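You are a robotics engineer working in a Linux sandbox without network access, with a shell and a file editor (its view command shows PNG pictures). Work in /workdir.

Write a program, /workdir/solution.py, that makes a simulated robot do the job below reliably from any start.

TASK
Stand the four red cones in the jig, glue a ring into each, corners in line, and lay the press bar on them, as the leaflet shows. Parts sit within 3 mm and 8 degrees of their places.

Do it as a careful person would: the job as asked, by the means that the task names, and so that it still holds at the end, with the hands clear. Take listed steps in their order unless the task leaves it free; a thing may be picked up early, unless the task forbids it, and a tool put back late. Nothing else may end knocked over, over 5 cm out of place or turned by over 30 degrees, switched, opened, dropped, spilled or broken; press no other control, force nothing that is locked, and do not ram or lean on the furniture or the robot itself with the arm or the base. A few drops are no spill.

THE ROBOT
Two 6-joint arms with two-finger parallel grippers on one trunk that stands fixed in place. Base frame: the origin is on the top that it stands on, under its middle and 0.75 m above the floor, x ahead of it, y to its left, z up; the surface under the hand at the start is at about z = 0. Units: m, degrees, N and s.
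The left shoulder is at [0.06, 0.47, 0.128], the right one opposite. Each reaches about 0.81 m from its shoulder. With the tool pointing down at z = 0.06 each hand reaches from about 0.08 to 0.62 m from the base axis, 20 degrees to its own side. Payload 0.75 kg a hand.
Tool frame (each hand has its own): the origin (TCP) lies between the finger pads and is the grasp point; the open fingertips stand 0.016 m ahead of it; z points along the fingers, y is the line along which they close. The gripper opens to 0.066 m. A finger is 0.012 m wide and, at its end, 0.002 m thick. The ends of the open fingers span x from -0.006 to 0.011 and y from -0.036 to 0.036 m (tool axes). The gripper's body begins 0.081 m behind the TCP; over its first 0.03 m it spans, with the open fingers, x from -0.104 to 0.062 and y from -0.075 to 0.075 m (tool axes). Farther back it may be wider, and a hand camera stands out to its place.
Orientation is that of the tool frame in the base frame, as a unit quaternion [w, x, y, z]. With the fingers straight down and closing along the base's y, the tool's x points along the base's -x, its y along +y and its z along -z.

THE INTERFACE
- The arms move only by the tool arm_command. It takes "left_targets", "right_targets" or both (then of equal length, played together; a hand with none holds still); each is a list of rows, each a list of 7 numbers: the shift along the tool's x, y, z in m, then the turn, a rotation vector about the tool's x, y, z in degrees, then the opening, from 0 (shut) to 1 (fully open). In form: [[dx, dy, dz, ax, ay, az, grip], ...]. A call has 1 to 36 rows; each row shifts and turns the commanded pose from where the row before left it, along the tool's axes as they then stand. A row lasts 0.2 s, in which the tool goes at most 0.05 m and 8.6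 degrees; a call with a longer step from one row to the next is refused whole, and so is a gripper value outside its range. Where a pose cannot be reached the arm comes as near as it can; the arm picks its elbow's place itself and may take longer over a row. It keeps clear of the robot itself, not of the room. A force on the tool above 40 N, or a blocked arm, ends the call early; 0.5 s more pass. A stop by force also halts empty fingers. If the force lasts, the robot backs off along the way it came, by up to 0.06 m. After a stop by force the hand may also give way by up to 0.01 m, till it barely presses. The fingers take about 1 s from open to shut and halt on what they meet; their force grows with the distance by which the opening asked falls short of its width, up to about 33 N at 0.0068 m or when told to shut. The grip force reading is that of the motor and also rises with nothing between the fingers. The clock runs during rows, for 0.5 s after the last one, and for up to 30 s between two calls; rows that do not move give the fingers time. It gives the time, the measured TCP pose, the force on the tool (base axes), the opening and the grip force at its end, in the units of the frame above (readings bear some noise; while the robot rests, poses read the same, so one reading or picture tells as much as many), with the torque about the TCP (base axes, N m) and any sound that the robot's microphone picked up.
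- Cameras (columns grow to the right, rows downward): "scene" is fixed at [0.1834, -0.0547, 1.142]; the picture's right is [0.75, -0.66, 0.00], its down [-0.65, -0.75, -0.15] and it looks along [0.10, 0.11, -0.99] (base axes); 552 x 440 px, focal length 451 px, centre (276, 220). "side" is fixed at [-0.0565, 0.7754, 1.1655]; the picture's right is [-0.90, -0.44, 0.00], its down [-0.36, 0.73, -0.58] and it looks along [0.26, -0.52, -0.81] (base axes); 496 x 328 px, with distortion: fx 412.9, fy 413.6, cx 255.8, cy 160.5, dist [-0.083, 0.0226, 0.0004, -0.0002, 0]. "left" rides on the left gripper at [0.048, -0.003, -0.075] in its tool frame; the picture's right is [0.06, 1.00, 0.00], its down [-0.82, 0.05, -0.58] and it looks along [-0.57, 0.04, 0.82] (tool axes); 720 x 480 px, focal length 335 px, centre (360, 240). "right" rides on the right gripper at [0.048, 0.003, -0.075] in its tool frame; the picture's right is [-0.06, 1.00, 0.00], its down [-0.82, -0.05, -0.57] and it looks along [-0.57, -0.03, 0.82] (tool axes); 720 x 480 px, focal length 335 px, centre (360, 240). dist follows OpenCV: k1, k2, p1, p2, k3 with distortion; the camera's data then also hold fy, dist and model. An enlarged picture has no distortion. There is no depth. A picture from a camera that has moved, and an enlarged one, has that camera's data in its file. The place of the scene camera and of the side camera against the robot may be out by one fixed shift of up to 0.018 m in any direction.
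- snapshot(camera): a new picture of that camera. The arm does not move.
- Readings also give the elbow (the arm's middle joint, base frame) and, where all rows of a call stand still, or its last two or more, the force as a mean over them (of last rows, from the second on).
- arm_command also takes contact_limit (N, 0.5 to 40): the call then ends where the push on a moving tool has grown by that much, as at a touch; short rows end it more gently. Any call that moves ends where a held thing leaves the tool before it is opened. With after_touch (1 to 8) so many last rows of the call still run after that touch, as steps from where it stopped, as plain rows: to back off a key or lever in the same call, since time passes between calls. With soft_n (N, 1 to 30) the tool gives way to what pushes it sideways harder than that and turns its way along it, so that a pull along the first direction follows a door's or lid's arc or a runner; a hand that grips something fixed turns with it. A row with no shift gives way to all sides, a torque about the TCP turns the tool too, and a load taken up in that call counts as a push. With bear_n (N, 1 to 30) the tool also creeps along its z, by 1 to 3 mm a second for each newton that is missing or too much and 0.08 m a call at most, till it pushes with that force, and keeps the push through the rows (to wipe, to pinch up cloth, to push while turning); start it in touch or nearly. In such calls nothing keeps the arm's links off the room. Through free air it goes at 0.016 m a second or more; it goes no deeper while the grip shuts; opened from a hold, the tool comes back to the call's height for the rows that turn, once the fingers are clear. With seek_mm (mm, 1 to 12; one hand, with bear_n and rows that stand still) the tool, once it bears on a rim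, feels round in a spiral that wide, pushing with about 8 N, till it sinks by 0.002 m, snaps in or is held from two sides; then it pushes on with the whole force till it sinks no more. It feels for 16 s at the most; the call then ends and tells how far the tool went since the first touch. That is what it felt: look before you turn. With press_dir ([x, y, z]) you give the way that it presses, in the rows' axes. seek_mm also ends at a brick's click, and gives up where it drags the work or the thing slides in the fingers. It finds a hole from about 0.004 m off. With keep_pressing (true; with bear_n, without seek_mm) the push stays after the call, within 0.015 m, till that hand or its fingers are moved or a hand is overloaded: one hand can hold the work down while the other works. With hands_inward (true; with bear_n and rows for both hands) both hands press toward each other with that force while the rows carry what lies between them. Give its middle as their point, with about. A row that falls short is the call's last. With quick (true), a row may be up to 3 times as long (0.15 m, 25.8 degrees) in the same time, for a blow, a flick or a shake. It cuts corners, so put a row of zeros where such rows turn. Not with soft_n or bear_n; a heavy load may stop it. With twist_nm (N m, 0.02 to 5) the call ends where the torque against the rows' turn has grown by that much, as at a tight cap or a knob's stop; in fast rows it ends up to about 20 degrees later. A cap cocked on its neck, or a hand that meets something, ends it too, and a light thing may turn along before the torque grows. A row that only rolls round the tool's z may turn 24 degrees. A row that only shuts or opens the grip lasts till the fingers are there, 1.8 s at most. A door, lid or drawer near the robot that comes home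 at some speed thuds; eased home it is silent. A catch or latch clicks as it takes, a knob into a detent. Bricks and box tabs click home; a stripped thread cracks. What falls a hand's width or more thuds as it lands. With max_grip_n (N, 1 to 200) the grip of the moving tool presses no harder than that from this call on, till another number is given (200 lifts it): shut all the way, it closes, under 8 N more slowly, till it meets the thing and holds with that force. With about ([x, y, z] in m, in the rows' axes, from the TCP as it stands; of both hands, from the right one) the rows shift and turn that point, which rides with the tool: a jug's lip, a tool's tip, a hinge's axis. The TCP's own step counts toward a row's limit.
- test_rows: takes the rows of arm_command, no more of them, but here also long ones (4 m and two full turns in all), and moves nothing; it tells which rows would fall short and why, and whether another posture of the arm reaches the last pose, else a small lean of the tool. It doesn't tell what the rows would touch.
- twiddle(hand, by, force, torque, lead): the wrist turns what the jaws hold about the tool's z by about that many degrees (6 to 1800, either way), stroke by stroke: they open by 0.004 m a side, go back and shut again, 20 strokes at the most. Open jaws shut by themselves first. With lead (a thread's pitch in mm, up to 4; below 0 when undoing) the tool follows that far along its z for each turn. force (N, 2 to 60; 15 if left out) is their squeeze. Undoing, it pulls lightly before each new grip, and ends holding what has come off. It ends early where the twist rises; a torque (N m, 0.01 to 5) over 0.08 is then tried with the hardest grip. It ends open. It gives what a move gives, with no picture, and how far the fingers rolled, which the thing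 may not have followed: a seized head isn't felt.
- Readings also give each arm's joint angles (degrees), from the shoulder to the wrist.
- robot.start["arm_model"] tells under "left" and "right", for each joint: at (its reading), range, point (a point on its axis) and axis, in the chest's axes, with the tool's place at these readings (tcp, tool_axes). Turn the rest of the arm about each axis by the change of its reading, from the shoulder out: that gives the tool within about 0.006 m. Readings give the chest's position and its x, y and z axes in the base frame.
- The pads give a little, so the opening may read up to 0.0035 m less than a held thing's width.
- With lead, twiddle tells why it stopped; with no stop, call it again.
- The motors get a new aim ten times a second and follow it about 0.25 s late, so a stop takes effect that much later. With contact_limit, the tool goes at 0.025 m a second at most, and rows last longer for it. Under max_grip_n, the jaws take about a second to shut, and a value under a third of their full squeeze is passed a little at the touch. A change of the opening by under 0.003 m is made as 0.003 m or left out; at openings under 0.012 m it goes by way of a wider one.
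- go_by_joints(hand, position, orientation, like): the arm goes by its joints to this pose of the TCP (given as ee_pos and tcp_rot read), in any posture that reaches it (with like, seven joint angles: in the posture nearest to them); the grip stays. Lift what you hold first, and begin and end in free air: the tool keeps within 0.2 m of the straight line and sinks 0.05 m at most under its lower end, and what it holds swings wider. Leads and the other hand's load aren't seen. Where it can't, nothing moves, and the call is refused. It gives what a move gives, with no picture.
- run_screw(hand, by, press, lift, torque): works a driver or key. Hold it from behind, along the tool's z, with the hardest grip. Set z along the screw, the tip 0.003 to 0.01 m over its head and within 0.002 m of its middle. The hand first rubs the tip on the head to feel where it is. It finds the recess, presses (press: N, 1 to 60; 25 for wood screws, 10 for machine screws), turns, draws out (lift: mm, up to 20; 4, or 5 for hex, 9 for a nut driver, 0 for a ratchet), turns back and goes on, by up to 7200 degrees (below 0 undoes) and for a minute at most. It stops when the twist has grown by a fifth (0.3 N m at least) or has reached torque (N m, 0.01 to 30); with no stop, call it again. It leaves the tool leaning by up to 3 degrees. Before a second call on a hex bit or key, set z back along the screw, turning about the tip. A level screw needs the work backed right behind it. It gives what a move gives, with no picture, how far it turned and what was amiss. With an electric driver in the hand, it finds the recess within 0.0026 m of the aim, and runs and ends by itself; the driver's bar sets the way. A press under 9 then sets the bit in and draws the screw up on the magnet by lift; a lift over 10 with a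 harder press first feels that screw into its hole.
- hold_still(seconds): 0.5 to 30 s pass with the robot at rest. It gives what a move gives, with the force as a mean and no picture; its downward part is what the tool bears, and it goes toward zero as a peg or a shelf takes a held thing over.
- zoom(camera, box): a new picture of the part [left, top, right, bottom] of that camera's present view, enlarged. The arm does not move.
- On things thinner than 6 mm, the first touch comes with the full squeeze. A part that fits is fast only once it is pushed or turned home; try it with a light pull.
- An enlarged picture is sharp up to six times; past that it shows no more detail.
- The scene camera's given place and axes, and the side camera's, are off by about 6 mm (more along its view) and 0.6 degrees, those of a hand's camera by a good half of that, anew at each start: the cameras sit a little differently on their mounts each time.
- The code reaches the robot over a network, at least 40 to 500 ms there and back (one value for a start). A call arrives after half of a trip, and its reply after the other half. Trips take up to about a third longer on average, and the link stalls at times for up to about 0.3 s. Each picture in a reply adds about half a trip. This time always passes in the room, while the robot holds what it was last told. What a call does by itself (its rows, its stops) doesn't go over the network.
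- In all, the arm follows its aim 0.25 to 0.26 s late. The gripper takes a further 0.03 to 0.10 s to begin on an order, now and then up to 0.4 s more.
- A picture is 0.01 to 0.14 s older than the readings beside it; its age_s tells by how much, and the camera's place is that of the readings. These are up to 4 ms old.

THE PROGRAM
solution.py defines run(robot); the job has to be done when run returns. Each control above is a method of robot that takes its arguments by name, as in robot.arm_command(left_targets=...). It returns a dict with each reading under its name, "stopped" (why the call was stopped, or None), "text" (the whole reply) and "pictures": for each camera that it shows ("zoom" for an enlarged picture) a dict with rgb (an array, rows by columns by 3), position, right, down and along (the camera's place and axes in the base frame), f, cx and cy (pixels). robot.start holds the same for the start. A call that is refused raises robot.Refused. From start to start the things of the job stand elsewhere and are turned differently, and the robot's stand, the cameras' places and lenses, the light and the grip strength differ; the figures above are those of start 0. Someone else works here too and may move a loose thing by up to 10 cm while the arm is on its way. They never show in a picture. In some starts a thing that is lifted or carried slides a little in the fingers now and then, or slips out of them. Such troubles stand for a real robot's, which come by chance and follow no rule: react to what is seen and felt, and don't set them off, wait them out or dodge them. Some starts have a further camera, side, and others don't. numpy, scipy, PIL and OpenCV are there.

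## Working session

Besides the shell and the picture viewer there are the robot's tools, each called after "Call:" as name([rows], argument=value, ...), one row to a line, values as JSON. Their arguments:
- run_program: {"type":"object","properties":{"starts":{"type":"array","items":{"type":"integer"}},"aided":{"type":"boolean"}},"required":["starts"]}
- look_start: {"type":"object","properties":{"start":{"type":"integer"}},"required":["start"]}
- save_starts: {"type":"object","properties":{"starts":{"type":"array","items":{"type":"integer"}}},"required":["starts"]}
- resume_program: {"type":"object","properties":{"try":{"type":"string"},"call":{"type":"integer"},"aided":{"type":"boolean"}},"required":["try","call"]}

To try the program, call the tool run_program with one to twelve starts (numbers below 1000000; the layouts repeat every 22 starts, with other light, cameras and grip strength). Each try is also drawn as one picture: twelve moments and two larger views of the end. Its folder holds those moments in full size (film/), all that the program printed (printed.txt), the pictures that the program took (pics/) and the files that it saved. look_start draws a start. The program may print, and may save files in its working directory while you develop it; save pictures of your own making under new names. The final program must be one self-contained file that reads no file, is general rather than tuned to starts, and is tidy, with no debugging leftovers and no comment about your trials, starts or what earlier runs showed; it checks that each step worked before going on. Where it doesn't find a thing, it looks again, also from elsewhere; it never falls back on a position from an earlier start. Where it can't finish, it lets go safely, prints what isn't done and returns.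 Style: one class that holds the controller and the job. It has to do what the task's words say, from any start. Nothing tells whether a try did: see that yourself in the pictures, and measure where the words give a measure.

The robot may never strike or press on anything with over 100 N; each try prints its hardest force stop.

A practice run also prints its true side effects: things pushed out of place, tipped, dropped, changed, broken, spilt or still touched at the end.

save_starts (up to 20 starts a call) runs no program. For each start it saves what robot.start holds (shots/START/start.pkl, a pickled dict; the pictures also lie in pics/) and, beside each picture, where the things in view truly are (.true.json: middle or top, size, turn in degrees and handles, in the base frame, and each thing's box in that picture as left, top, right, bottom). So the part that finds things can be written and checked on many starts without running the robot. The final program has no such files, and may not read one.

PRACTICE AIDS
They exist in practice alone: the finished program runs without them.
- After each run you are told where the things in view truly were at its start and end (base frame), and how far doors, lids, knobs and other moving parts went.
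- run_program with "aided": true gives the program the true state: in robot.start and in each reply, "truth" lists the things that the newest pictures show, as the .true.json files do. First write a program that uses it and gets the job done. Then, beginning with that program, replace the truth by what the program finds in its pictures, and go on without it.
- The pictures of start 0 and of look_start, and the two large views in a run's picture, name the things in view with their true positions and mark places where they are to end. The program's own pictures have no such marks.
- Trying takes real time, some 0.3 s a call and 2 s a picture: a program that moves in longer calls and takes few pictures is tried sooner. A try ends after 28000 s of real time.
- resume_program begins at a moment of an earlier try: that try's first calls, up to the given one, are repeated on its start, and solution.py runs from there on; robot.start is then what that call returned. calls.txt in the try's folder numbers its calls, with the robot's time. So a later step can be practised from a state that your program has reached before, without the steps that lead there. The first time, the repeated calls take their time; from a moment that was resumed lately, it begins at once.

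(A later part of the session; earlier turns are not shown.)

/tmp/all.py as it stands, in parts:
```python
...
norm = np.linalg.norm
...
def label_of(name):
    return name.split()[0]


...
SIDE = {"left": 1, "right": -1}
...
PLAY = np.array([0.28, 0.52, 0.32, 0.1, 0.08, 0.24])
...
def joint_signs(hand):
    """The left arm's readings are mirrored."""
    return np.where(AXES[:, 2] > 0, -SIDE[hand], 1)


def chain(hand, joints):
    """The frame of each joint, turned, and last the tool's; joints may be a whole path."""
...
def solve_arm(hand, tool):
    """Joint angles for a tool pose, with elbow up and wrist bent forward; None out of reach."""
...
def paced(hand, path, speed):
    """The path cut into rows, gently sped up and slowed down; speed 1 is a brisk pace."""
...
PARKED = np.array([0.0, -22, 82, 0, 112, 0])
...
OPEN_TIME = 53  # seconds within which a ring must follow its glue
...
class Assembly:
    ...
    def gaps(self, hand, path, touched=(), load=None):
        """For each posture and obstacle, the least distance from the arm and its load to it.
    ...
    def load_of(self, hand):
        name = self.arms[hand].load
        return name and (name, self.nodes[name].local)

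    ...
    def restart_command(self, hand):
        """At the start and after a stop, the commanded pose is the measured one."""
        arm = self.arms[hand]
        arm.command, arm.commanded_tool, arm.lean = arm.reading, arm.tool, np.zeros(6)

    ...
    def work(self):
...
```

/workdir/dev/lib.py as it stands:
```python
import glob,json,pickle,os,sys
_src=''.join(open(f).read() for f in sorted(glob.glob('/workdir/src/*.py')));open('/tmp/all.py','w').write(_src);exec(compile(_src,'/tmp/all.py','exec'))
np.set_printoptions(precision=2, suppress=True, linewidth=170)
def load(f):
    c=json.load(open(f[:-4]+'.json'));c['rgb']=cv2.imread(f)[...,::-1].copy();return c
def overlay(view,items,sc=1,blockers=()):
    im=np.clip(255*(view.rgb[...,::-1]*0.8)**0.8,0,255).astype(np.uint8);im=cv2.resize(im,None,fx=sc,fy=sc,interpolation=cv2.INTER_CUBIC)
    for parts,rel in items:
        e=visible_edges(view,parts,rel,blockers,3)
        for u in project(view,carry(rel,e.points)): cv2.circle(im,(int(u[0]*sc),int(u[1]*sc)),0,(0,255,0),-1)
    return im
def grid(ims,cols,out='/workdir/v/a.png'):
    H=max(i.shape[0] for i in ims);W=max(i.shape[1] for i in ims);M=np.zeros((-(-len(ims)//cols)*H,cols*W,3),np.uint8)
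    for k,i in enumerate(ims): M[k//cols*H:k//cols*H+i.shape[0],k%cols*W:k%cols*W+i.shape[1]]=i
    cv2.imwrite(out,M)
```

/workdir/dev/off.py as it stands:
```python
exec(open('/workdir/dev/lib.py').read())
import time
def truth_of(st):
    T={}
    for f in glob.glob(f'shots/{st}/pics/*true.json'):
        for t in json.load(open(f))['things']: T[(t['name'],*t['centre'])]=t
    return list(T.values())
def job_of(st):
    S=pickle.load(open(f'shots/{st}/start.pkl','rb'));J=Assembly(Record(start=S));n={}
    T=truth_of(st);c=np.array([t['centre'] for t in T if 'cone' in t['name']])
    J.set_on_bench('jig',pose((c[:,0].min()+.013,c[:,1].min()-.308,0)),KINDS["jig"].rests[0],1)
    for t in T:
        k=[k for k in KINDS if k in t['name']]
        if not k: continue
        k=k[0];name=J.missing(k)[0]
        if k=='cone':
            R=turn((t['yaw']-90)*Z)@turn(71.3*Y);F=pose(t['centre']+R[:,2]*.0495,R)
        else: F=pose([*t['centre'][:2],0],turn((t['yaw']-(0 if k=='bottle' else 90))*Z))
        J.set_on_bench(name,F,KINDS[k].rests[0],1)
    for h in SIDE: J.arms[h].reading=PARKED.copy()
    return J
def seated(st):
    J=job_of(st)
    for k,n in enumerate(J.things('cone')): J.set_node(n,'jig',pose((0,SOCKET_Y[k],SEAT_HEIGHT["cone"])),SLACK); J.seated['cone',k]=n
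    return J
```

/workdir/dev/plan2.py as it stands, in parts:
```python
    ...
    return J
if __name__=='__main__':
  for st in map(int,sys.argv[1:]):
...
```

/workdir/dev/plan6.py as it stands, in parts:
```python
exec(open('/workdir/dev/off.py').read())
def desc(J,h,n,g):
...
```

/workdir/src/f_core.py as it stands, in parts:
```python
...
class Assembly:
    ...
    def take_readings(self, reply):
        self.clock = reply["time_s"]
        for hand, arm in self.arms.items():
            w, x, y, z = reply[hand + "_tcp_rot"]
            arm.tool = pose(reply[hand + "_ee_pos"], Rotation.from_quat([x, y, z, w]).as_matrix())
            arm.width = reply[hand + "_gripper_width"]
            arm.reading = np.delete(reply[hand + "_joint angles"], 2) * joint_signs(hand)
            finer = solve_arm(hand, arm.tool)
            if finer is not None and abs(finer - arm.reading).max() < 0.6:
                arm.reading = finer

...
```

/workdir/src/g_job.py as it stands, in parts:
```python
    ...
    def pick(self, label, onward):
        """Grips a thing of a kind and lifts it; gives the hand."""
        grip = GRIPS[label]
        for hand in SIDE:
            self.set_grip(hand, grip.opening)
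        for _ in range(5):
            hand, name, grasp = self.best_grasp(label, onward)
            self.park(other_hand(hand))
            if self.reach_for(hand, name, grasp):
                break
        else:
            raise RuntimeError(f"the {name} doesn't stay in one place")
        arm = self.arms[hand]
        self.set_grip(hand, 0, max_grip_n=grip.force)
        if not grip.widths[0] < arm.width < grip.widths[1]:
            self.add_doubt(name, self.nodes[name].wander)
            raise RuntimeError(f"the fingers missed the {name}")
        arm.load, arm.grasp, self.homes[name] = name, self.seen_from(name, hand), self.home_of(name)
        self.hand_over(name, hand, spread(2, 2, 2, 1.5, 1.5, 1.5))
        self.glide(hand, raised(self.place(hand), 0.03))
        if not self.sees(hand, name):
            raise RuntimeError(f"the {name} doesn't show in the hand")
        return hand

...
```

```bash
cd /workdir && for s in 19 20 21 1 11 12 8 15; do ./lg 039_start$s 150 | grep -A1 ' route ' | grep -v '^--' | awk -v s=$s '/ route /{n=$4;g=$6;c=$8;next} {if (n>95 || c>0.7) {sub(/ e \[.*w /," w "); print s, "n",n,"g",g,"cpu",c, $0}}' | cut -c1-140; done | head -90
```

```text
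19 n 118 g 16 cpu 0.7 [107 151s] l q [-39. -7. 123. -1. 64. -43.] dq [-3.9 -44.1 38.1 67.8 -23.7 -167.] e [0.08 -0.36 0.12 -0.35 -0.1 0.63] 
19 n 132 g 17 cpu 1.1 [128 192s] l q [0. -21. 81. -1. 113. 0.] dq [92.3 -40.1 -37.1 -73.8 35.1 137.] e [0.36 0.61 -1.1 -1.14 0.61 0.18] flip
19 n 124 g 24 cpu 0.3 [141 226s] r q [86. 41. 74. -101. 64. -54.] dq [90.4 33.8 -71.5 -197.7 2.8 96.4] e [0.14 1.45 0.11 0.12 0.15 -1.] flip
19 n 120 g 3 cpu 0.7 [152 250s] r q [-4. 4. 144. 96. 60. -148.] dq [-85.5 -31.1 65.1 201.5 -0.7 -99.6] e [0.42 -1.67 -0.88 -0.02 -0.5 0.5] f
19 n 118 g 22 cpu 0.4 [192 324s] r q [87. 35. 81. -88. 86. -65.] dq [93.5 26.5 -64. -182.3 22.5 85.8] e [-0.02 0.53 0.03 -0.57 0.28 -0.26] f
19 n 124 g 13 cpu 0.4 [206 351s] r q [-7. 8. 144. 94. 65. -151.] dq [-89.1 -20.9 56.6 184. -15.2 -88.9] e [0.24 -1.24 -0.67 -0.02 -0.15 0.61
19 n 132 g 24 cpu 0.5 [242 415s] r q [86. 19. 109. -89. 85. -54.] dq [91.6 11.7 -36.7 -185.1 22.8 96.9] e [-0.43 0.62 0.32 -0.18 0.25 -0.21]
19 n 121 g 10 cpu 0.4 [257 441s] r q [-7. 9. 138. 84. 66. -146.] dq [-87.8 -9.2 31.2 174.6 -20. -90.6] e [0.33 -0.52 -0.9 0.24 -0.13 0.49] f
19 n 122 g 24 cpu 0.3 [294 509s] r q [85. 4. 131. -91. 84. -47.] dq [91.8 -4.4 -13.1 -182.4 19.9 103.1] e [-0.34 0.64 -0.2 -0.07 0.06 -0.1] 
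19 n 114 g 15 cpu 1.4 [306 534s] r q [-5. 8. 144. 95. 63. -151.] dq [-82. 6.7 11.2 192.1 -15.9 -106.5] e [1.12 0.17 -0.6 0.41 -0.21 -0.31] f
19 n 123 g 21 cpu 0.2 [312 548s] r q [29. 16. 108. -53. 32. 79.] dq [48.2 7.4 -38.6 -137.4 -35.6 231.6] e [-0.83 0.6 -0.38 -0.87 0.55 0.71] 
20 n 106 g 13 cpu 0.6 [140 194s] l q [1. -23. 82. -1. 112. 0.] dq [90.4 -35.1 -35.9 -65.1 40.6 -53.5] e [0.89 -0.65 0.17 -1.17 0.2 0.2] flip
20 n 100 g 24 cpu 0.3 [150 219s] r q [86. 40. 75. -101. 65. -54.] dq [91.7 4.2 -19.1 -156.7 -30.1 81.8] e [0.22 0.66 -0.05 0.06 0.27 -0.44] 
20 n 99 g 6 cpu 2.1 [163 248s] r q [-6. 34. 93. 58. 95. -137.] dq [-87. 0.1 10.6 163.6 34.8 -88.3] e [0.47 -1.3 -1.05 0.7 -0.18 -0.82] flip 
20 n 97 g 25 cpu 0.2 [205 326s] r q [86. 40. 74. -101. 65. -54.] dq [90.7 -1.2 -7.8 -150. -40.9 83.] e [0.01 0.79 -0.35 0.21 0.77 -0.39] fli
20 n 102 g 7 cpu 0.4 [217 351s] r q [-5. 32. 95. 57. 94. -135.] dq [-86.8 -2.4 12.8 163.6 33.1 -88.1] e [0.28 -2.03 0.08 0.35 -0.3 -0.04] fl
20 n 96 g 13 cpu 0.2 [269 450s] r q [-6. 34. 93. 58. 96. -136.] dq [-88.6 4.8 6.6 146.9 15. -73.8] e [-0.01 -1.96 -0.33 0.37 -0.31 0.13] fli
20 n 96 g 18 cpu 0.3 [305 518s] r q [88. 34. 80. -90. 87. -63.] dq [93.4 -1. -11.3 -144.3 -9.6 71.3] e [0.02 -0.72 -0.72 -0.96 -0.07 0.25] f
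20 n 94 g 12 cpu 1.2 [317 542s] r q [-7. 32. 100. 61. 89. -135.] dq [-89. 4.5 3. 158.5 12.5 -83.7] e [0.31 0.54 -0.74 0.91 0.59 -0.53] flip 
20 n 104 g 25 cpu 0.2 [352 605s] r q [87. 18. 108. -90. 85. -52.] dq [93. -16.1 13.8 -145.5 -9.1 82.6] e [0.19 -0.69 -0.93 -1.26 -0.12 0.76]
20 n 98 g 22 cpu 0.2 [410 706s] r q [86. 3. 132. -91. 85. -44.] dq [90.9 -31.8 39.8 -145.5 -12. 91.6] e [0.24 -0.92 -0.02 -0.67 -0.24 0.43] 
20 n 102 g 13 cpu 0.7 [422 730s] r q [-5. 36. 94. 59. 94. -136.] dq [-83.3 34.2 -40.7 155.5 16. -93.] e [1.05 1.63 -1.6 1.06 0.39 -0.11] fli
21 n 109 g 17 cpu 0.3 [105 141s] l q [-38. 8. 105. -10. 77. -39.] dq [1.2 -35.7 33.5 60.6 -9.8 -155.2] e [0.22 0.03 -0.07 -0.43 0.3 0.31] fl
21 n 101 g 21 cpu 0.3 [138 199s] r q [88. 43. 65. -87. 86. -74.] dq [95. 12. -36.4 -157.1 7.1 58.2] e [0.37 -0.05 0.79 0.03 -0.11 -0.42] fli
21 n 106 g 14 cpu 0.7 [151 226s] r q [-8. 30. 101. 72. 79. -134.] dq [-90.8 -7.7 28.9 161.1 -2.3 -63.9] e [0.31 -1.13 -1.3 0.14 0.15 0.14] f
21 n 107 g 22 cpu 0.3 [191 286s] r q [86. 25. 97. -88. 84. -59.] dq [94. -6.1 -4.2 -158.5 5.6 72.7] e [0.07 0.1 0.59 0.16 0.17 -0.21] flip [
21 n 114 g 13 cpu 1.0 [205 313s] r q [-8. 30. 102. 73. 78. -133.] dq [-87.6 8.9 1.9 165.2 -1.4 -76.3] e [0.21 -0.86 -0.71 -0.04 0. 0.53] fli
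21 n 114 g 21 cpu 0.4 [244 383s] r q [85. 10. 121. -90. 84. -49.] dq [92.1 -20.5 18. -162.3 6.7 82.8] e [0.04 -0. 0.18 0.16 0.55 -0.88] flip
21 n 116 g 17 cpu 1.2 [256 409s] r q [-7. 31. 102. 73. 77. -132.] dq [-84.1 24.2 -21.8 169.5 0.9 -85.1] e [0.3 -0.54 -0.82 0.11 -0.36 0.66] 
21 n 85 g 21 cpu 0.8 [272 438s] r q [60. 20. 75. -7. 98. -31.] dq [-4.8 35.1 -68.1 3.6 58.6 111.7] e [0.58 0.29 0.05 0.42 0.38 -0.77] flip [
21 n 120 g 19 cpu 0.4 [292 476s] r q [83. -6. 142. -91. 82. -44.] dq [90.2 -36.5 40. -163.2 4.2 88.1] e [-0.13 -0.04 0.45 0.44 0.67 -0.76] f
21 n 124 g 17 cpu 1.7 [304 502s] r q [-7. 31. 102. 73. 78. -132.] dq [-78.6 40.3 -42. 174.3 5.4 -90.5] e [0.76 -0.02 -0.95 0.48 -0.19 0.01] 
1 n 112 g 25 cpu 0.4 [142 213s] r q [85. 31. 91. -103. 66. -47.] dq [97.7 12.9 -37. -173.6 -10.4 97.4] e [-0.53 0.74 0.34 0.21 -0.02 -0.99] 
1 n 110 g 4 cpu 0.3 [152 234s] r q [-12. 17. 126. 71. 78. -143.] dq [-92.5 -9.2 32.2 177.2 14.9 -100.4] e [0.36 -1.22 -0.5 0.23 -0.26 0.37] 
1 n 116 g 20 cpu 0.6 [192 307s] r q [87. 28. 96. -90. 87. -57.] dq [99.5 9. -30.6 -159.3 10.1 86.8] e [-0.57 1.01 -0.2 -0.51 0.51 -0.6] flip
1 n 112 g 8 cpu 0.4 [202 328s] r q [-10. 15. 127. 71. 74. -141.] dq [-92.5 -7.4 25.7 164.5 -7.6 -88.4] e [0.61 -0.97 -0.56 -0.02 -0.51 1.37]
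1 n 119 g 25 cpu 0.4 [236 384s] r q [87. 11. 120. -89. 86. -48.] dq [98.8 -6.5 -7. -159.3 8.7 95.8] e [0.05 0.77 -0.22 -0.51 0.37 -0.45] fli
1 n 118 g 9 cpu 2.1 [252 413s] r q [-11. 10. 138. 85. 65. -144.] dq [-87.3 9.4 2.2 196.5 -5.5 -113.6] e [0.71 -0.2 -0.82 0.28 -0.28 0.79] fl
1 n 139 g 22 cpu 0.5 [294 479s] r q [86. -4. 141. -90. 85. -44.] dq [98.8 -14.1 -0.5 -178.6 19.5 104.5] e [-0.69 0.7 0.1 -0.83 0.24 -0.22] f
1 n 136 g 14 cpu 0.9 [305 504s] r q [-9. 6. 137. 80. 62. -139.] dq [-81.8 15.5 -17.5 201.5 -13.4 -118.9] e [0.88 -0.53 -0.2 0.19 0.08 0.09] 
11 n 45 g 12 cpu 2.4 [51 68s] l q [-28. 13. 96. -0. 71. -22.] dq [57.9 -32.5 39.1 -58.4 15.8 60.6] e [-0.11 -0.22 -0.66 -0.44 0.54 -0.17] fl
11 n 106 g 16 cpu 0.6 [96 134s] l q [-39. -6. 122. -1. 64. -43.] dq [-3.7 -44.8 40.3 67.6 -24.4 -165.1] e [0.32 -0.22 0.24 -0.65 -0.06 0.67]
11 n 118 g 19 cpu 0.4 [125 189s] r q [86. 40. 77. -102. 65. -53.] dq [84.6 25.9 -58. -185. -3.1 93.2] e [0.37 0.98 0.04 0.51 0.22 -0.69] fli
11 n 122 g 4 cpu 0.6 [137 211s] r q [1. 12. 133. 81. 69. -145.] dq [-79.6 -22.2 52.2 186.1 6.8 -96.] e [-0. -1.52 -0.76 0.23 -0.41 -0.02] fl
11 n 123 g 19 cpu 0.4 [174 279s] r q [87. 35. 84. -89. 87. -63.] dq [83.1 25.7 -59.6 -185.9 25.5 85.7] e [0.35 0.7 0.58 0.16 0.71 0.4] flip 
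11 n 132 g 11 cpu 0.5 [187 303s] r q [7. 3. 149. 112. 54. -154.] dq [-74.4 -23.8 57.4 206.6 -23.5 -96.] e [-0.11 -1.39 -0.63 -0.28 -0.71 0.3
11 n 120 g 19 cpu 0.8 [222 364s] r q [86. 19. 111. -91. 86. -51.] dq [85.4 6.3 -24.9 -174. 17.9 94.1] e [-0.02 0.37 1.03 0.15 0.51 0.] flip 
11 n 121 g 11 cpu 1.1 [236 391s] r q [7. 2. 148. 111. 53. -154.] dq [-72.3 -11.7 34. 206.6 -26.6 -102.8] e [0.22 -1.53 -1.07 0.03 -1.18 -0.1
11 n 133 g 20 cpu 0.4 [271 457s] r q [85. 4. 134. -92. 85. -44.] dq [79.6 -1.9 -13.7 -196.4 27.3 107.3] e [0.15 0.31 0.95 -0.05 0.72 0.43] f
11 n 120 g 14 cpu 1.3  STOP stopped in row 34 (right hand): the held thing left the tool; the commanded pose is now the measured one | time_
11 n 129 g 25 cpu 0.4 [301 520s] r q [83. 15. 115. -77. 101. -59.] dq [98.6 -2.7 -11.3 -188.9 52.9 85.9] e [-0.49 -0.25 0.33 -0.72 -0.11 -0.
11 n 122 g 8 cpu 0.7 [314 544s] r q [-13. 16. 127. 118. 43. -143.] dq [-89.1 10.9 -3.1 211.1 -41.7 -97.4] e [0.59 -0.14 -0.76 0.21 -0.39 1.1
12 n 101 g 17 cpu 0.7 [115 145s] l q [-44. -0. 116. -11. 73. -46.] dq [-0.7 -34.9 27.8 62.3 -6.8 -167.5] e [-0.06 -0.12 -0.06 -0.27 0.26 -0.
12 n 113 g 19 cpu 0.2 [147 207s] r q [56. 48. 45. 60. 96. 61.] dq [49.1 31.7 -85.2 -58.8 49.8 209.5] e [-0.16 0.73 -0.56 -1.16 0.49 0.69] fl
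12 n 114 g 15 cpu 0.1 [163 232s] r q [8. 12. 133. 120. 40. -147.] dq [-51.7 -42.4 100.7 55.9 -55.6 -214.7] e [-0.13 -2.12 1.99 0.1 -1.57 -0.
12 n 108 g -45 cpu 0.3 [206 300s] r q [92. 16. 117. -104. 75. -36.] dq [92.4 -21.3 26.5 -168.9 -13.4 93.8] e [-0.3 0.07 0.84 0.26 0.48 -0.89
12 n 142 g 4 cpu 1.5 [218 324s] r q [11. 13. 132. 131. 40. -152.] dq [-73.6 1.9 10.6 243.8 -28.4 -122.3] e [0.52 -0.74 -0.95 -0.59 -0.88 1.4
12 n 130 g 12 cpu 0.5 [255 381s] r q [94. 12. 122. -85. 92. -47.] dq [88.6 -4.8 -8.6 -202.6 44.3 100.4] e [-0.53 0.03 0.68 -0.04 0.48 -0.72]
12 n 138 g 11 cpu 0.7 [267 404s] r q [9. 14. 131. 123. 43. -148.] dq [-78.6 7. 5.3 213.7 -43.3 -103.] e [0.67 -0.6 -0.37 0.31 -0.62 0.51] fl
12 n 118 g 6 cpu 0.7 [303 467s] r q [95. -3. 142. -84. 93. -41.] dq [92. -20.7 15. -193. 42.1 102.8] e [-0.86 -0.06 0.11 -0.04 0.31 -0.64] f
12 n 124 g 10 cpu 1.4  STOP stopped in row 33 (right hand): the held thing left the tool; the commanded pose is now the measured one | time_
8 n 115 g 12 cpu 0.6 [137 200s] l q [1. -23. 82. -1. 112. 1.] dq [90.5 -35.2 -34.8 -63.9 41.1 -54.7] e [0.55 -0.91 0.12 -1.23 -0.01 0.57] fl
8 n 101 g 21 cpu 0.2 [148 225s] r q [87. 39. 76. -99. 66. -55.] dq [98.7 21.6 -52.4 -165.2 -14.4 91.8] e [0.14 1.28 0.17 0.09 0.74 -0.53] fl
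8 n 109 g 6 cpu 1.2 [160 251s] r q [-12. 16. 128. 68. 80. -147.] dq [-94.1 -17.3 46. 171.8 19.3 -97.9] e [0.39 -1.3 -1.19 0.06 -0.27 0.26] f
8 n 106 g 12 cpu 0.4 [199 318s] r q [88. 35. 82. -87. 87. -64.] dq [100.5 17.2 -46.7 -152. 6.8 82.2] e [-0.54 1.23 -0.31 -0.49 0.73 -0.07] f
8 n 102 g 15 cpu 0.5 [211 344s] r q [-12. 15. 129. 67. 79. -146.] dq [-95.3 -13.9 39.5 158.8 -2.7 -87.6] e [0.16 -1.18 -1.09 -0.17 -0.48 0.3
8 n 120 g 24 cpu 0.6 [251 422s] r q [88. 18. 110. -88. 87. -53.] dq [99. 0.9 -18.9 -153.9 6.4 92.9] e [0.45 0.42 0.2 -0.08 0.72 0.12] flip [
8 n 110 g 13 cpu 0.3 [264 447s] r q [-12. 16. 128. 66. 81. -147.] dq [-93.1 3.7 13.2 158.2 0.7 -96.5] e [0.38 -1.43 -0.67 -0.15 -0.43 0.61] 
8 n 112 g 24 cpu 0.3 [299 518s] r q [87. 5. 133. -90. 86. -44.] dq [98.8 -11.4 2.8 -157.3 7.6 101.8] e [-0.05 0.54 0.38 -0.09 0.02 -0.9] fli
8 n 101 g 13 cpu 0.5 [311 542s] r q [-11. 14. 130. 68. 78. -145.] dq [-89.7 14.1 -6.8 165.2 -1.2 -104.4] e [0.71 -0.8 -0.61 0.44 -0.52 0.03]
15 n 128 g 16 cpu 0.5 [107 127s] l q [-37. -20. 134. -0. 66. -43.] dq [-3.9 -46.9 30.6 68.3 -20.4 -174.4] e [-0.29 0.43 -0.7 0.01 0.68 -0.82
15 n 132 g 18 cpu 1.3 [129 166s] l q [-0. -23. 82. -2. 111. 0.] dq [102.3 -35.3 -47.4 -69. 30. 143.4] e [-0.04 -0.84 0.06 -1.52 -0.57 0.36] 
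15 n 112 g 24 cpu 0.3 [265 396s] r q [92. 15. 118. -103. 75. -35.] dq [86.4 -7.9 0.2 -172.4 -4.6 104.2] e [0.09 0.48 0.35 0.26 0.61 -0.52] f
15 n 115 g -1 cpu 6.9 [277 425s] r q [5. 17. 126. 78. 69. -141.] dq [-75. 9.5 -4.5 206.9 4.1 -126.1] e [-0.02 -0.89 -0.49 0.41 -0.9 -0.68] f
15 n 105 g 21 cpu 0.2 [310 483s] r q [95. 10. 122. -84. 91. -47.] dq [89.4 -12.5 3.7 -152.2 12.2 91.7] e [-0.17 -0.06 0.88 -0.19 0.12 0.68] 
15 n 99 g 33 cpu 0.2 [333 523s] r q [113. -4. 128. -5. 85. -7.] dq [115.8 -23.1 -0.6 -77.7 11.2 137.] e [0.41 0.34 0.49 -0.58 0.29 0.51] fli
```

```bash
cd /workdir && ./lg 039_start12 170 | awk '/^\[19[0-9] /,/^\[207 /' | grep -v offsets | sed -e 's/ e \[.*w / w /' | cut -c1-150 | head -40; cat > dev/dry.py <<'E'
exec(open('/workdir/dev/off.py').read())
PLAY[:] = 0
class Fake:
    class Refused(Exception): pass
    def __init__(s, trip): s.t = 0; s.trip = trip; s.cpu = time.process_time(); s.calls = 0
    def tick(s, dt):
        now = time.process_time(); s.t += dt + now - s.cpu; s.cpu = now; s.calls += 1
    def reply(s):
        r = dict(time_s=s.t, stopped=None, text='')
        for h, a in s.J.arms.items():
            T = a.commanded_tool; x, y, z, w = Rotation.from_matrix(T[:3, :3]).as_quat()
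            q = solve_arm(h, T)
            r.update({h + '_tcp_rot': [w, x, y, z], h + '_ee_pos': T[:3, 3], h + '_joint angles': np.insert(q * joint_signs(h), 2, 0), h + '_gripper_width': s.width[h]})
        return r
    def arm_command(s, left_targets=None, right_targets=None, **kw):
        h, rows = ('left', left_targets) if left_targets else ('right', right_targets)
        g = rows[-1][6]; w = g * .066 if g else {15: .055, 19: .021, 12: .057, 200: .0218}[kw.get('max_grip_n', s.force)]
        s.force = kw.get('max_grip_n', s.force)
        s.tick(.2 * len(rows) + .5 + s.trip + (1.0 if abs(w - s.width[h]) > .003 else 0)); s.width[h] = w
        return s.reply()
    def hold_still(s, seconds): s.tick(seconds + s.trip); return s.reply()
class Dry(Assembly):
    def sees(s, hand, name, *others): s.robot.tick(1.5 * s.robot.trip + .25); return True
    def look_closely(s, *a): s.robot.tick(1.5 * s.robot.trip + .25)
    def glue_on(s, k): s.robot.tick(1.5 * s.robot.trip + .25); return 999
    def survey(s): s.robot.tick(2)
    def check_fresh(s, socket, needed):
        if not needed: s.ages.append(round(s.clock - s.fresh_until[socket] + OPEN_TIME))
    def route(s, hand, start, goal):
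        t = time.process_time(); p = super().route(hand, start, goal); t = time.process_time() - t
        L = s.load_of(hand); T = chain(hand, p)[-1][:, :3, 3]; a, b = T[0], T[-1]; d = (b - a)[:2]
        k = np.clip((T - a)[:, :2] @ d / (d @ d + 1e-9), 0, 1)
        s.routes.append(Record(load=label_of(L[0]) if L else 'empty', rows=len(paced(hand, p, 1.2)), cpu=t, gap=s.gaps(hand, p, load=L).min() * 1e3, top=T[:, 2].max() * 1e3,
                               side=norm((T - a)[:, :2] - k[:, None] * d, axis=1).max() * 1e3))
        if s.cases is not None: s.cases.append((pickle.dumps({k: v for k, v in s.__dict__.items() if k not in ('robot', 'cases', 'routes')}), hand, start, goal))
        return p
def dry(st, trip=.15, cases=None):
    J = job_of(st); J.__class__ = Dry; R = J.robot = Fake(trip); R.J = J; R.force = 15; R.width = {h: .066 for h in SIDE}
    J.calibrated = True; J.ages = []; J.routes = []; J.cases = cases
    for h, a in J.arms.items(): a.reading = PARKED.copy(); a.tool = chain(h, PARKED)[-1]; J.restart_command(h)
    return J
def stats(routes):
    for k in ('empty', 'cone', 'bottle', 'ring', 'bar'):
        r = [x for x in routes if x.load == k]
        if r: print(f'  {k:6s} n {len(r):3d}', ' '.join(f"{f} {np.mean([getattr(x, f) for x in r]):.{f == 'cpu':d}f}/{(min if f == 'gap' else max)(getattr(x, f) for x in r):.{f == 'cpu':d}f}" for f in ('rows', 'cpu', 'gap', 'top', 'side')))
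if __name__ == '__main__' and sys.argv[0].endswith('dry.py'):
    allr, cases = [], []
    for st in map(int, sys.argv[3:]):
        J = dry(st, float(sys.argv[2]), cases); t = time.process_time(); J.work(); allr += J.routes
        print(st, f'time {J.clock:.0f} calls {J.robot.calls} cpu {time.process_time() - t:.0f} ages', J.ages, flush=True)
    stats(allr); pickle.dump(cases, open(sys.argv[1], 'wb'))
E
(OMP_NUM_THREADS=1 python3 dev/dry.py /tmp/cases_a.pkl 0.15 0 2 4 6 8 10 12 > /tmp/a.txt 2>&1 &) ; OMP_NUM_THREADS=1 python3 dev/dry.py /tmp/cases_b.pkl 0.15 1 9 15 18 19 20 21; sleep 20; cat /tmp/a.txt
```

```text
[190 263s] fit scene ring 2 sh 1.00 n 71 odd 0 d [0. 0. 0. -0. 0. 0.] local truth err [5.72 1.06 0.05] yaw 120.0 tilt 0 
[190 263s] MISS scene camera ring 3
[191 263s] fit scene ring 3 sh 0.97 n 83 odd 0 d [0. 0. -0. -0. 0. -0.] local truth err [6.18 0.32 -0.] yaw 170.0 tilt 0 
[191 263s] MISS scene camera bottle
[192 263s] fit scene bottle sh 0.70 n 53 odd 1 d [-0. 0. 0.1 3.2 1.5 -0.1] local 
[192 263s] == glue_ring [2]
[192 263s] == pick ['bottle']
[192 263s] bead r s2 c348 az180 t55 h-0 cpu 0.8
[192 263s] bead r s2 c348 az180 t55 h-0 cpu 0.8
[192 263s] bead r s2 c253 az180 t35 h21 cpu 0.8
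[192 263s] bead r s2 c253 az180 t35 h21 cpu 0.8
[192 263s] bead r s2 c172 az180 t25 h23 cpu 0.9
[192 263s] bead r s2 c148 az180 t45 h-0 cpu 0.7
[192 263s] grasp right bottle [482.58 -291.36 -0.01] head 49 slant 68 cpu 5.3
[192 263s] route 75 gap 30 cpu 0.1
[193 275s] r q [-3. 8. 141. 113. 52. -150.] dq [-73.2 -23.3 90.3 107.4 -30.5 -130.8] w 65.9
[194 275s] fit right bottle sh 0.74 n 93 odd 1 d [-0.3 -0.2 3.2 0.9 -1.4 0.] local truth err [6.6 2.83 -0.] yaw -110.0 tilt 0 
[195 277s] r q [2. 17. 135. 115. 52. -152.] dq [5. 9.1 -6.6 1.8 0.8 -1.5] w 65.9
[196 277s] fit right bottle sh 0.68 n 110 odd 6 d [0.3 0.2 4.8 -0.7 0.4 1.2] local truth err [6.66 2.86 0.01] yaw -110.0 tilt 0 
[197 279s] r q [4. 23. 127. 111. 53. -149.] dq [2.3 5.4 -7.3 -3.6 0.1 2.3] w 65.9
[198 279s] fit right bottle sh 0.74 n 149 odd 42 d [0. 0.7 20.9 1.4 1. -0.3] local truth err [4.92 1.31 -0.03] yaw -110.0 tilt 0 
[199 282s] r q [-1. 29. 114. 86. 66. -140.] dq [-4.7 6.5 -13.4 -26. 13.3 9.4] w 65.9
[200 282s] fit right bottle sh 0.80 n 159 odd 62 d [-0.4 -0. 26.4 -1.8 -1. 0.2] local truth err [6.24 2.95 0.02] yaw -110.0 tilt 0 
[201 285s] r q [-0. 40. 90. 65. 86. -133.] dq [0.3 11.3 -23.4 -21.3 20.2 7.4] w 65.9
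[202 285s] fit right bottle sh 0.72 n 147 odd 6 d [-0.2 -0.2 4.4 0.5 -0.6 1.3] local truth err [6.09 2.49 0.06] yaw -110.0 tilt 0 
[203 288s] grip right 0 {'max_grip_n': 19} 0.0234 17.2
[204 290s] r q [-0. 37. 90. 64. 88. -129.] dq [-0. -3.6 -0.2 -0.1 1.6 3.4] w 23.4
[204 290s] AT bottle [245.38 -64.48 18.47] rot [0.1 -0.25 -117.71] miss 3.6 F [2.9, -0.1, -3.4]
[205 290s] fit right bottle sh 0.67 n 113 odd 1 d [-1.3 0.7 1.3 -0.4 0.2 -0.5] local [-126.4 -46. 83.9 43.2 0.2 19.8] truth err [6.05 1.71 -0.58] yaw 
[205 290s] CHECKPOINT 205_pick call 205
[205 290s] == lay_bead ['right', 2]
[205 290s] bead r s2 c210 az180 t25 h23 cpu 0.7
[205 290s] route 108 gap -45 cpu 0.3
[206 300s] r q [92. 16. 117. -104. 75. -36.] dq [92.4 -21.3 26.5 -168.9 -13.4 93.8] w 23.0
[207 300s] fit right bottle sh 0.83 n 141 odd 1 d [0.1 0.2 0.4 -0.3 0.1 -0.1] local [-126.7 -45.5 83.8 43.2 -0.1 20.] truth err [1.66 0.91 -1.15] yaw 
1 time 526 calls 285 cpu 44 ages [44, 38, 38, 40]
9 time 532 calls 285 cpu 48 ages [39, 42, 42, 43]
15 time 534 calls 286 cpu 46 ages [43, 35, 40, 44]
18 time 545 calls 286 cpu 46 ages [40, 41, 47, 41]
19 time 534 calls 285 cpu 39 ages [45, 39, 40, 42]
20 time 523 calls 284 cpu 39 ages [45, 38, 38, 40]
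21 time 527 calls 284 cpu 41 ages [38, 44, 42, 40]
  empty  n 117 rows 20/48 cpu 0.2/1.8 gap 27/12 top 297/583 side 56/326
  cone   n  28 rows 24/31 cpu 0.2/0.4 gap 22/16 top 273/327 side 50/136
  bottle n  56 rows 36/47 cpu 0.4/1.1 gap 17/4 top 341/513 side 77/138
  ring   n  28 rows 19/37 cpu 0.1/0.3 gap 24/11 top 247/410 side 65/214
  bar    n   7 rows 10/18 cpu 0.1/0.2 gap 26/22 top 258/360 side 22/104
0 time 521 calls 283 cpu 41 ages [38, 39, 42, 40]
2 time 516 calls 282 cpu 39 ages [37, 39, 42, 39]
4 time 536 calls 286 cpu 41 ages [44, 40, 40, 42]
6 time 530 calls 288 cpu 39 ages [39, 39, 42, 44]
8 time 537 calls 285 cpu 39 ages [44, 39, 41, 40]
10 time 532 calls 283 cpu 42 ages [38, 42, 42, 38]
12 time 528 calls 287 cpu 41 ages [38, 41, 42, 43]
  empty  n 111 rows 21/48 cpu 0.2/1.2 gap 25/12 top 279/562 side 60/201
  cone   n  28 rows 23/27 cpu 0.2/0.3 gap 22/20 top 276/327 side 54/136
  bottle n  56 rows 37/49 cpu 0.5/1.3 gap 17/4 top 348/530 side 80/202
  ring   n  28 rows 17/25 cpu 0.2/1.3 gap 23/8 top 232/284 side 65/179
  bar    n   7 rows 12/14 cpu 0.1/0.3 gap 23/20 top 300/334 side 18/36
```

```bash
cd /workdir && for s in 19 20 21 1 11 12 8 15; do echo $s $(./lg 039_start$s | grep "grip right 0 {'max_grip_n': 19" | awk '{print $(NF-1), $NF}'); done; ./lg 039_start12 220 | grep -e 'bottle' | grep -e fit -e spot -e grasp -e rest | sed -e 's/truth err.*yaw/yaw/' | cut -c1-150 | head -36; python3 - <<'E'
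exec(open('/workdir/dev/lib.py').read())
d='/workdir/runs/039_start12/'
L=open(d+'log.txt').read().split('\n')
import re
n=[(int(re.match(r'\[(\d+)',l).group(1)),l.split()[3]) for l in L if ' fit ' in l and 'bottle' in l]
print(n[:30])
E
```

```text
19 0.0206 19.3 0.0203 18.7 0.0203 19.1 0.0206 19.2
20 0.0204 18.7 0.0213 19.0 0.0203 19.2 0.0203 19.2 0.0204 19.0 0.0204 19.3
21 0.0202 19.3 0.0202 19.5 0.0202 18.7 0.0202 20.0
1 0.0202 18.6 0.0202 16.5 0.0202 17.5 0.0203 18.4
11 0.0211 17.1 0.0207 17.1 0.0205 17.0 0.0205 17.3 0.0199 17.3
12 0.0207 17.2 0.0234 17.2 0.0236 17.9 0.0232 17.8
8 0.0208 17.3 0.0208 17.4 0.0208 17.4 0.02 17.0
15 0.0205 19.5 0.0205 19.4 0.0205 18.6 0.0208 19.9 0.0208 19.3
[20 5s] spot scene bottle 0.055 [486. -316.] 0.79 52 m 0.19
[20 5s] fit scene bottle sh 0.79 n 52 odd 0 d [0. -0. 1.6 -0.2 -0.1 0.1] local yaw -106.0 tilt 0 
[25 5s] fit scene bottle sh 0.72 n 29 odd 0 d [-0. 0. -0.8 -0.1 0.1 -0.] local yaw -106.0 tilt 0 
[40 34s] fit scene bottle sh 0.60 n 24 odd 0 d [-0. 0. -1.3 -0.2 0.2 -0.] local yaw -106.0 tilt 0 
[67 66s] fit scene bottle sh 0.60 n 24 odd 0 d [-0. 0. -0.9 -0.1 0.2 -0.] local yaw -106.0 tilt 0 
[90 98s] fit scene bottle sh 0.57 n 23 odd 0 d [-0. 0. -1.3 -0.2 0.2 -0.] local yaw -106.0 tilt 0 
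[113 134s] fit scene bottle sh 0.60 n 24 odd 0 d [-0. 0. -1. -0.4 0.5 -0.] local yaw -106.0 tilt 0 
[135 170s] fit scene bottle sh 0.57 n 23 odd 0 d [-0. 0. -0.7 -0.3 0.2 -0.] local yaw -106.0 tilt 0 
[136 170s] grasp right bottle [484.16 -292.83 -0.] head 42 slant 68 cpu 4.5
[139 190s] fit right bottle sh 0.82 n 112 odd 2 d [0.7 0.1 6.5 2.8 -0.1 -2.] local yaw -106.0 tilt 0 
[141 192s] fit right bottle sh 0.71 n 120 odd 2 d [0.1 0.1 1.2 -0.6 -0.4 1.2] local yaw -106.0 tilt 0 
[143 194s] fit right bottle sh 0.63 n 126 odd 1 d [0.1 -0.1 -0.2 0.1 -0. 0.6] local yaw -106.0 tilt 0 
[146 199s] fit right bottle sh 0.73 n 122 odd 5 d [0.3 0.4 0.9 -2.4 2.3 1.3] local [-122.2 -50.4 82.1 41.3 -2.5 18.6] yaw -108.0 tilt 1 
[148 207s] fit right bottle sh 0.73 n 126 odd 9 d [-0.7 1.4 0.5 0.1 0.4 -0.1] local [-123.9 -50. 80.5 41.5 -2.8 18.3] yaw -61.0 tilt 125 
[152 211s] fit right bottle sh 0.65 n 111 odd 1 d [-0.3 0.3 0.2 -0.2 -0.2 -0.1] local [-124.4 -49.9 80.3 41.6 -2.8 18.4] yaw -60.0 tilt 127 
[157 215s] fit right bottle sh 0.67 n 114 odd 1 d [-0.3 0.3 0.1 -0.2 -0.2 -0.1] local [-124.9 -50. 79.9 41.6 -2.9 18.7] yaw -60.0 tilt 127 
[162 226s] rest bottle c76 [0. -0. 0. -0. -0. 0.] turned [1. 2. 2. 0. 3. 2.] cpu 0.1
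[164 232s] fit right bottle sh 0.77 n 137 odd 24 d [-3.7 4.7 -2.6 -4.6 -3.4 0.4] local [-127.9 -54. 72.4 38.8 -3.6 23.7] yaw -113.0 tilt 2 
[164 232s] rest bottle c81 [0. -0. -0. 0. 0. 0.] turned [-1. 8. 1. 1. 3. 1.] cpu 0.1
[192 263s] fit scene bottle sh 0.70 n 53 odd 1 d [-0. 0. 0.1 3.2 1.5 -0.1] local 
[192 263s] grasp right bottle [482.58 -291.36 -0.01] head 49 slant 68 cpu 5.3
[194 275s] fit right bottle sh 0.74 n 93 odd 1 d [-0.3 -0.2 3.2 0.9 -1.4 0.] local yaw -110.0 tilt 0 
[196 277s] fit right bottle sh 0.68 n 110 odd 6 d [0.3 0.2 4.8 -0.7 0.4 1.2] local yaw -110.0 tilt 0 
[198 279s] fit right bottle sh 0.74 n 149 odd 42 d [0. 0.7 20.9 1.4 1. -0.3] local yaw -110.0 tilt 0 
[200 282s] fit right bottle sh 0.80 n 159 odd 62 d [-0.4 -0. 26.4 -1.8 -1. 0.2] local yaw -110.0 tilt 0 
[202 285s] fit right bottle sh 0.72 n 147 odd 6 d [-0.2 -0.2 4.4 0.5 -0.6 1.3] local yaw -110.0 tilt 0 
[205 290s] fit right bottle sh 0.67 n 113 odd 1 d [-1.3 0.7 1.3 -0.4 0.2 -0.5] local [-126.4 -46. 83.9 43.2 0.2 19.8] yaw -110.0 tilt 0 
[207 300s] fit right bottle sh 0.83 n 141 odd 1 d [0.1 0.2 0.4 -0.3 0.1 -0.1] local [-126.7 -45.5 83.8 43.2 -0.1 20.] yaw -122.0 tilt 157 
[208 300s] fit scene bottle sh 0.72 n 49 odd 1 d [-0.1 -0.1 0.1 1.4 1.3 1.2] local [-126.8 -45.4 83.9 43.2 -0. 18.7] yaw -122.0 tilt 157 
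[211 303s] fit right bottle sh 0.74 n 128 odd 0 d [-0.1 0.2 0.2 -0.2 -0.1 -0.1] local [-127.1 -45.3 83.7 43.3 -0.1 18.9] yaw -120.0 tilt 157 
[212 303s] fit scene bottle sh 0.67 n 40 odd 1 d [-0.1 -0.3 -0. -0.6 0.3 -0.3] local [-127. -45.3 83.8 43.3 -0.1 19.1] yaw -120.0 tilt 157 
[216 314s] rest bottle c87 [0. -0. 0. -0. 0. 0.] turned [2. 2. 0. -1. 1. 2.] cpu 0.1
[219 324s] fit right bottle sh 0.72 n 123 odd 1 d [0.3 -0.3 0.3 -0.2 -0.1 0.2] local [-126.9 -44.8 84.4 43. -0.2 19.2] yaw -168.0 tilt 1 
[219 324s] rest bottle c93 [-0. -0. 0. -0. 0. 0.] turned [2. 1. 0. -1. 1. 1.] cpu 0.1
[244 354s] fit scene bottle sh 0.72 n 28 odd 0 d [0. 0. -0. -2.9 0.2 0.1] local yaw -169.0 tilt 0 
[244 354s] grasp right bottle [487.86 -291.98 0.01] head 48 slant 68 cpu 4.0
[(20, 'scene'), (25, 'scene'), (40, 'scene'), (67, 'scene'), (90, 'scene'), (113, 'scene'), (135, 'scene'), (139, 'right'), (141, 'right'), (143, 'right'), (146, 'right'), (148, 'right'), (152, 'right'), (157, 'right'), (164, 'right'), (192, 'scene'), (194, 'right'), (196, 'right'), (198, 'right'), (200, 'right'), (202, 'right'), (205, 'right'), (207, 'right'), (208, 'scene'), (211, 'right'), (212, 'scene'), (219, 'right'), (244, 'scene'), (246, 'right'), (248, 'right')]
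```

```bash
cd /workdir && ./lg 039_start12 220 | grep -e '^\[14[0-6] ' -e '^\[16[4-8] ' | cut -c1-170; python3 - <<'E'
exec(open('/workdir/dev/lib.py').read())
d='/workdir/runs/039_start12/'
grid([cv2.imread(d+f) for f in ('o139_right.jpg','o143_right.jpg','o164_right.jpg','o194_right.jpg','o202_right.jpg','o020_scene.jpg') if os.path.exists(d+f)],2)
E
```

```text
[140 192s] r q [4. 16. 137. 123. 50. -156.] dq [1.8 7.9 -9.1 -5.4 1.3 1.1] e [0.04 0.05 0.27 0.38 -0.12 -0.05] flip [0 0 -1 -1 1 1] mm [-1. -0.5 -1.6] w 65.9
[141 192s] fit right bottle sh 0.71 n 120 odd 2 d [0.1 0.1 1.2 -0.6 -0.4 1.2] local truth err [7.37 0.56 0.] yaw -106.0 tilt 0 
[142 194s] r q [7. 20. 131. 125. 49. -156.] dq [3.4 4.7 -5.7 1.7 -1.1 -0.1] e [-0.12 0.09 -0.17 -0.25 -0.1 -0.] flip [0 0 0 1 -1 -1] mm [0.7 -0.6 -0.5] w 65.9
[143 194s] fit right bottle sh 0.63 n 126 odd 1 d [0.1 -0.1 -0.2 0.1 -0. 0.6] local truth err [7.46 0.62 0.01] yaw -106.0 tilt 0 
[144 198s] grip right 0 {'max_grip_n': 19} 0.0207 17.2
[145 199s] r q [7. 15. 131. 120. 46. -149.] dq [-0. -5.5 -0.2 -4.5 -3.1 6.7] e [0.02 0.21 0.17 0.47 0.36 -0.07] flip [0 -1 0 -1 0 1] mm [-0.5 0.3 -1.] w 20.7
[145 199s] AT bottle [246.08 -64.61 20.27] rot [-0.4 0.49 -176.81] miss 1.4 F [0.3, 0.8, -4.7]
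[146 199s] fit right bottle sh 0.73 n 122 odd 5 d [0.3 0.4 0.9 -2.4 2.3 1.3] local [-122.2 -50.4 82.1 41.3 -2.5 18.6] truth err [6.86 0.36 1.11] yaw -108.0 tilt 1 
[146 199s] CHECKPOINT 146_pick call 146
[146 199s] == lay_bead ['right', 3]
[146 199s] bead r s3 c296 az0 t55 h154 cpu 0.6
[146 199s] route 113 gap 19 cpu 0.2
[164 232s] fit right bottle sh 0.77 n 137 odd 24 d [-3.7 4.7 -2.6 -4.6 -3.4 0.4] local [-127.9 -54. 72.4 38.8 -3.6 23.7] truth err [6.37 2.06 1.9] yaw -113.0 tilt 2 
[164 232s] rest bottle c81 [0. -0. -0. 0. 0. 0.] turned [-1. 8. 1. 1. 3. 1.] cpu 0.1
[165 232s] fit scene cone 4 sh 0.93 n 76 odd 1 d [-0. 0. 0.1 -0. -0. -0.3] local [-0. 0. 0.1 0.2 150.1 116.5] truth err [1.55 0.85 0.33] yaw 90.0 tilt 0 
[165 232s] GLUE 3 area 588 pic 165
[165 232s] == set_down ['right']
[166 235s] r q [8. 18. 128. 113. 40. -143.] dq [-0.1 6. -4.5 -7.4 -1.1 4.4] e [-0. -0.16 -0.09 0.52 0.64 -0.22] flip [0 0 -1 -1 -1 1] mm [1.2 1.3 3.9] w 20.3
[166 235s] AT bottle [247.08 -64.1 -5.98] rot [0.69 1. -176.64] miss 4.9 F [-5.2, 0.3, 5.3]
[167 236s] r q [8. 18. 128. 113. 40. -142.] dq [0. 0.2 0.1 -0.5 -0.6 0.2] e [-0.01 -0.1 -0.25 0.27 0.58 0.24] flip [0 0 1 0 0 0] mm [1.7 1.4 3.8] w 20.3
[167 236s] AT bottle [247.81 -64.09 -6.09] rot [0.38 1.13 -176.7] miss 5.0 F [0.4, 0.5, 8.2]
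[168 238s] grip right 0.066 {} 0.0657 0.1
```

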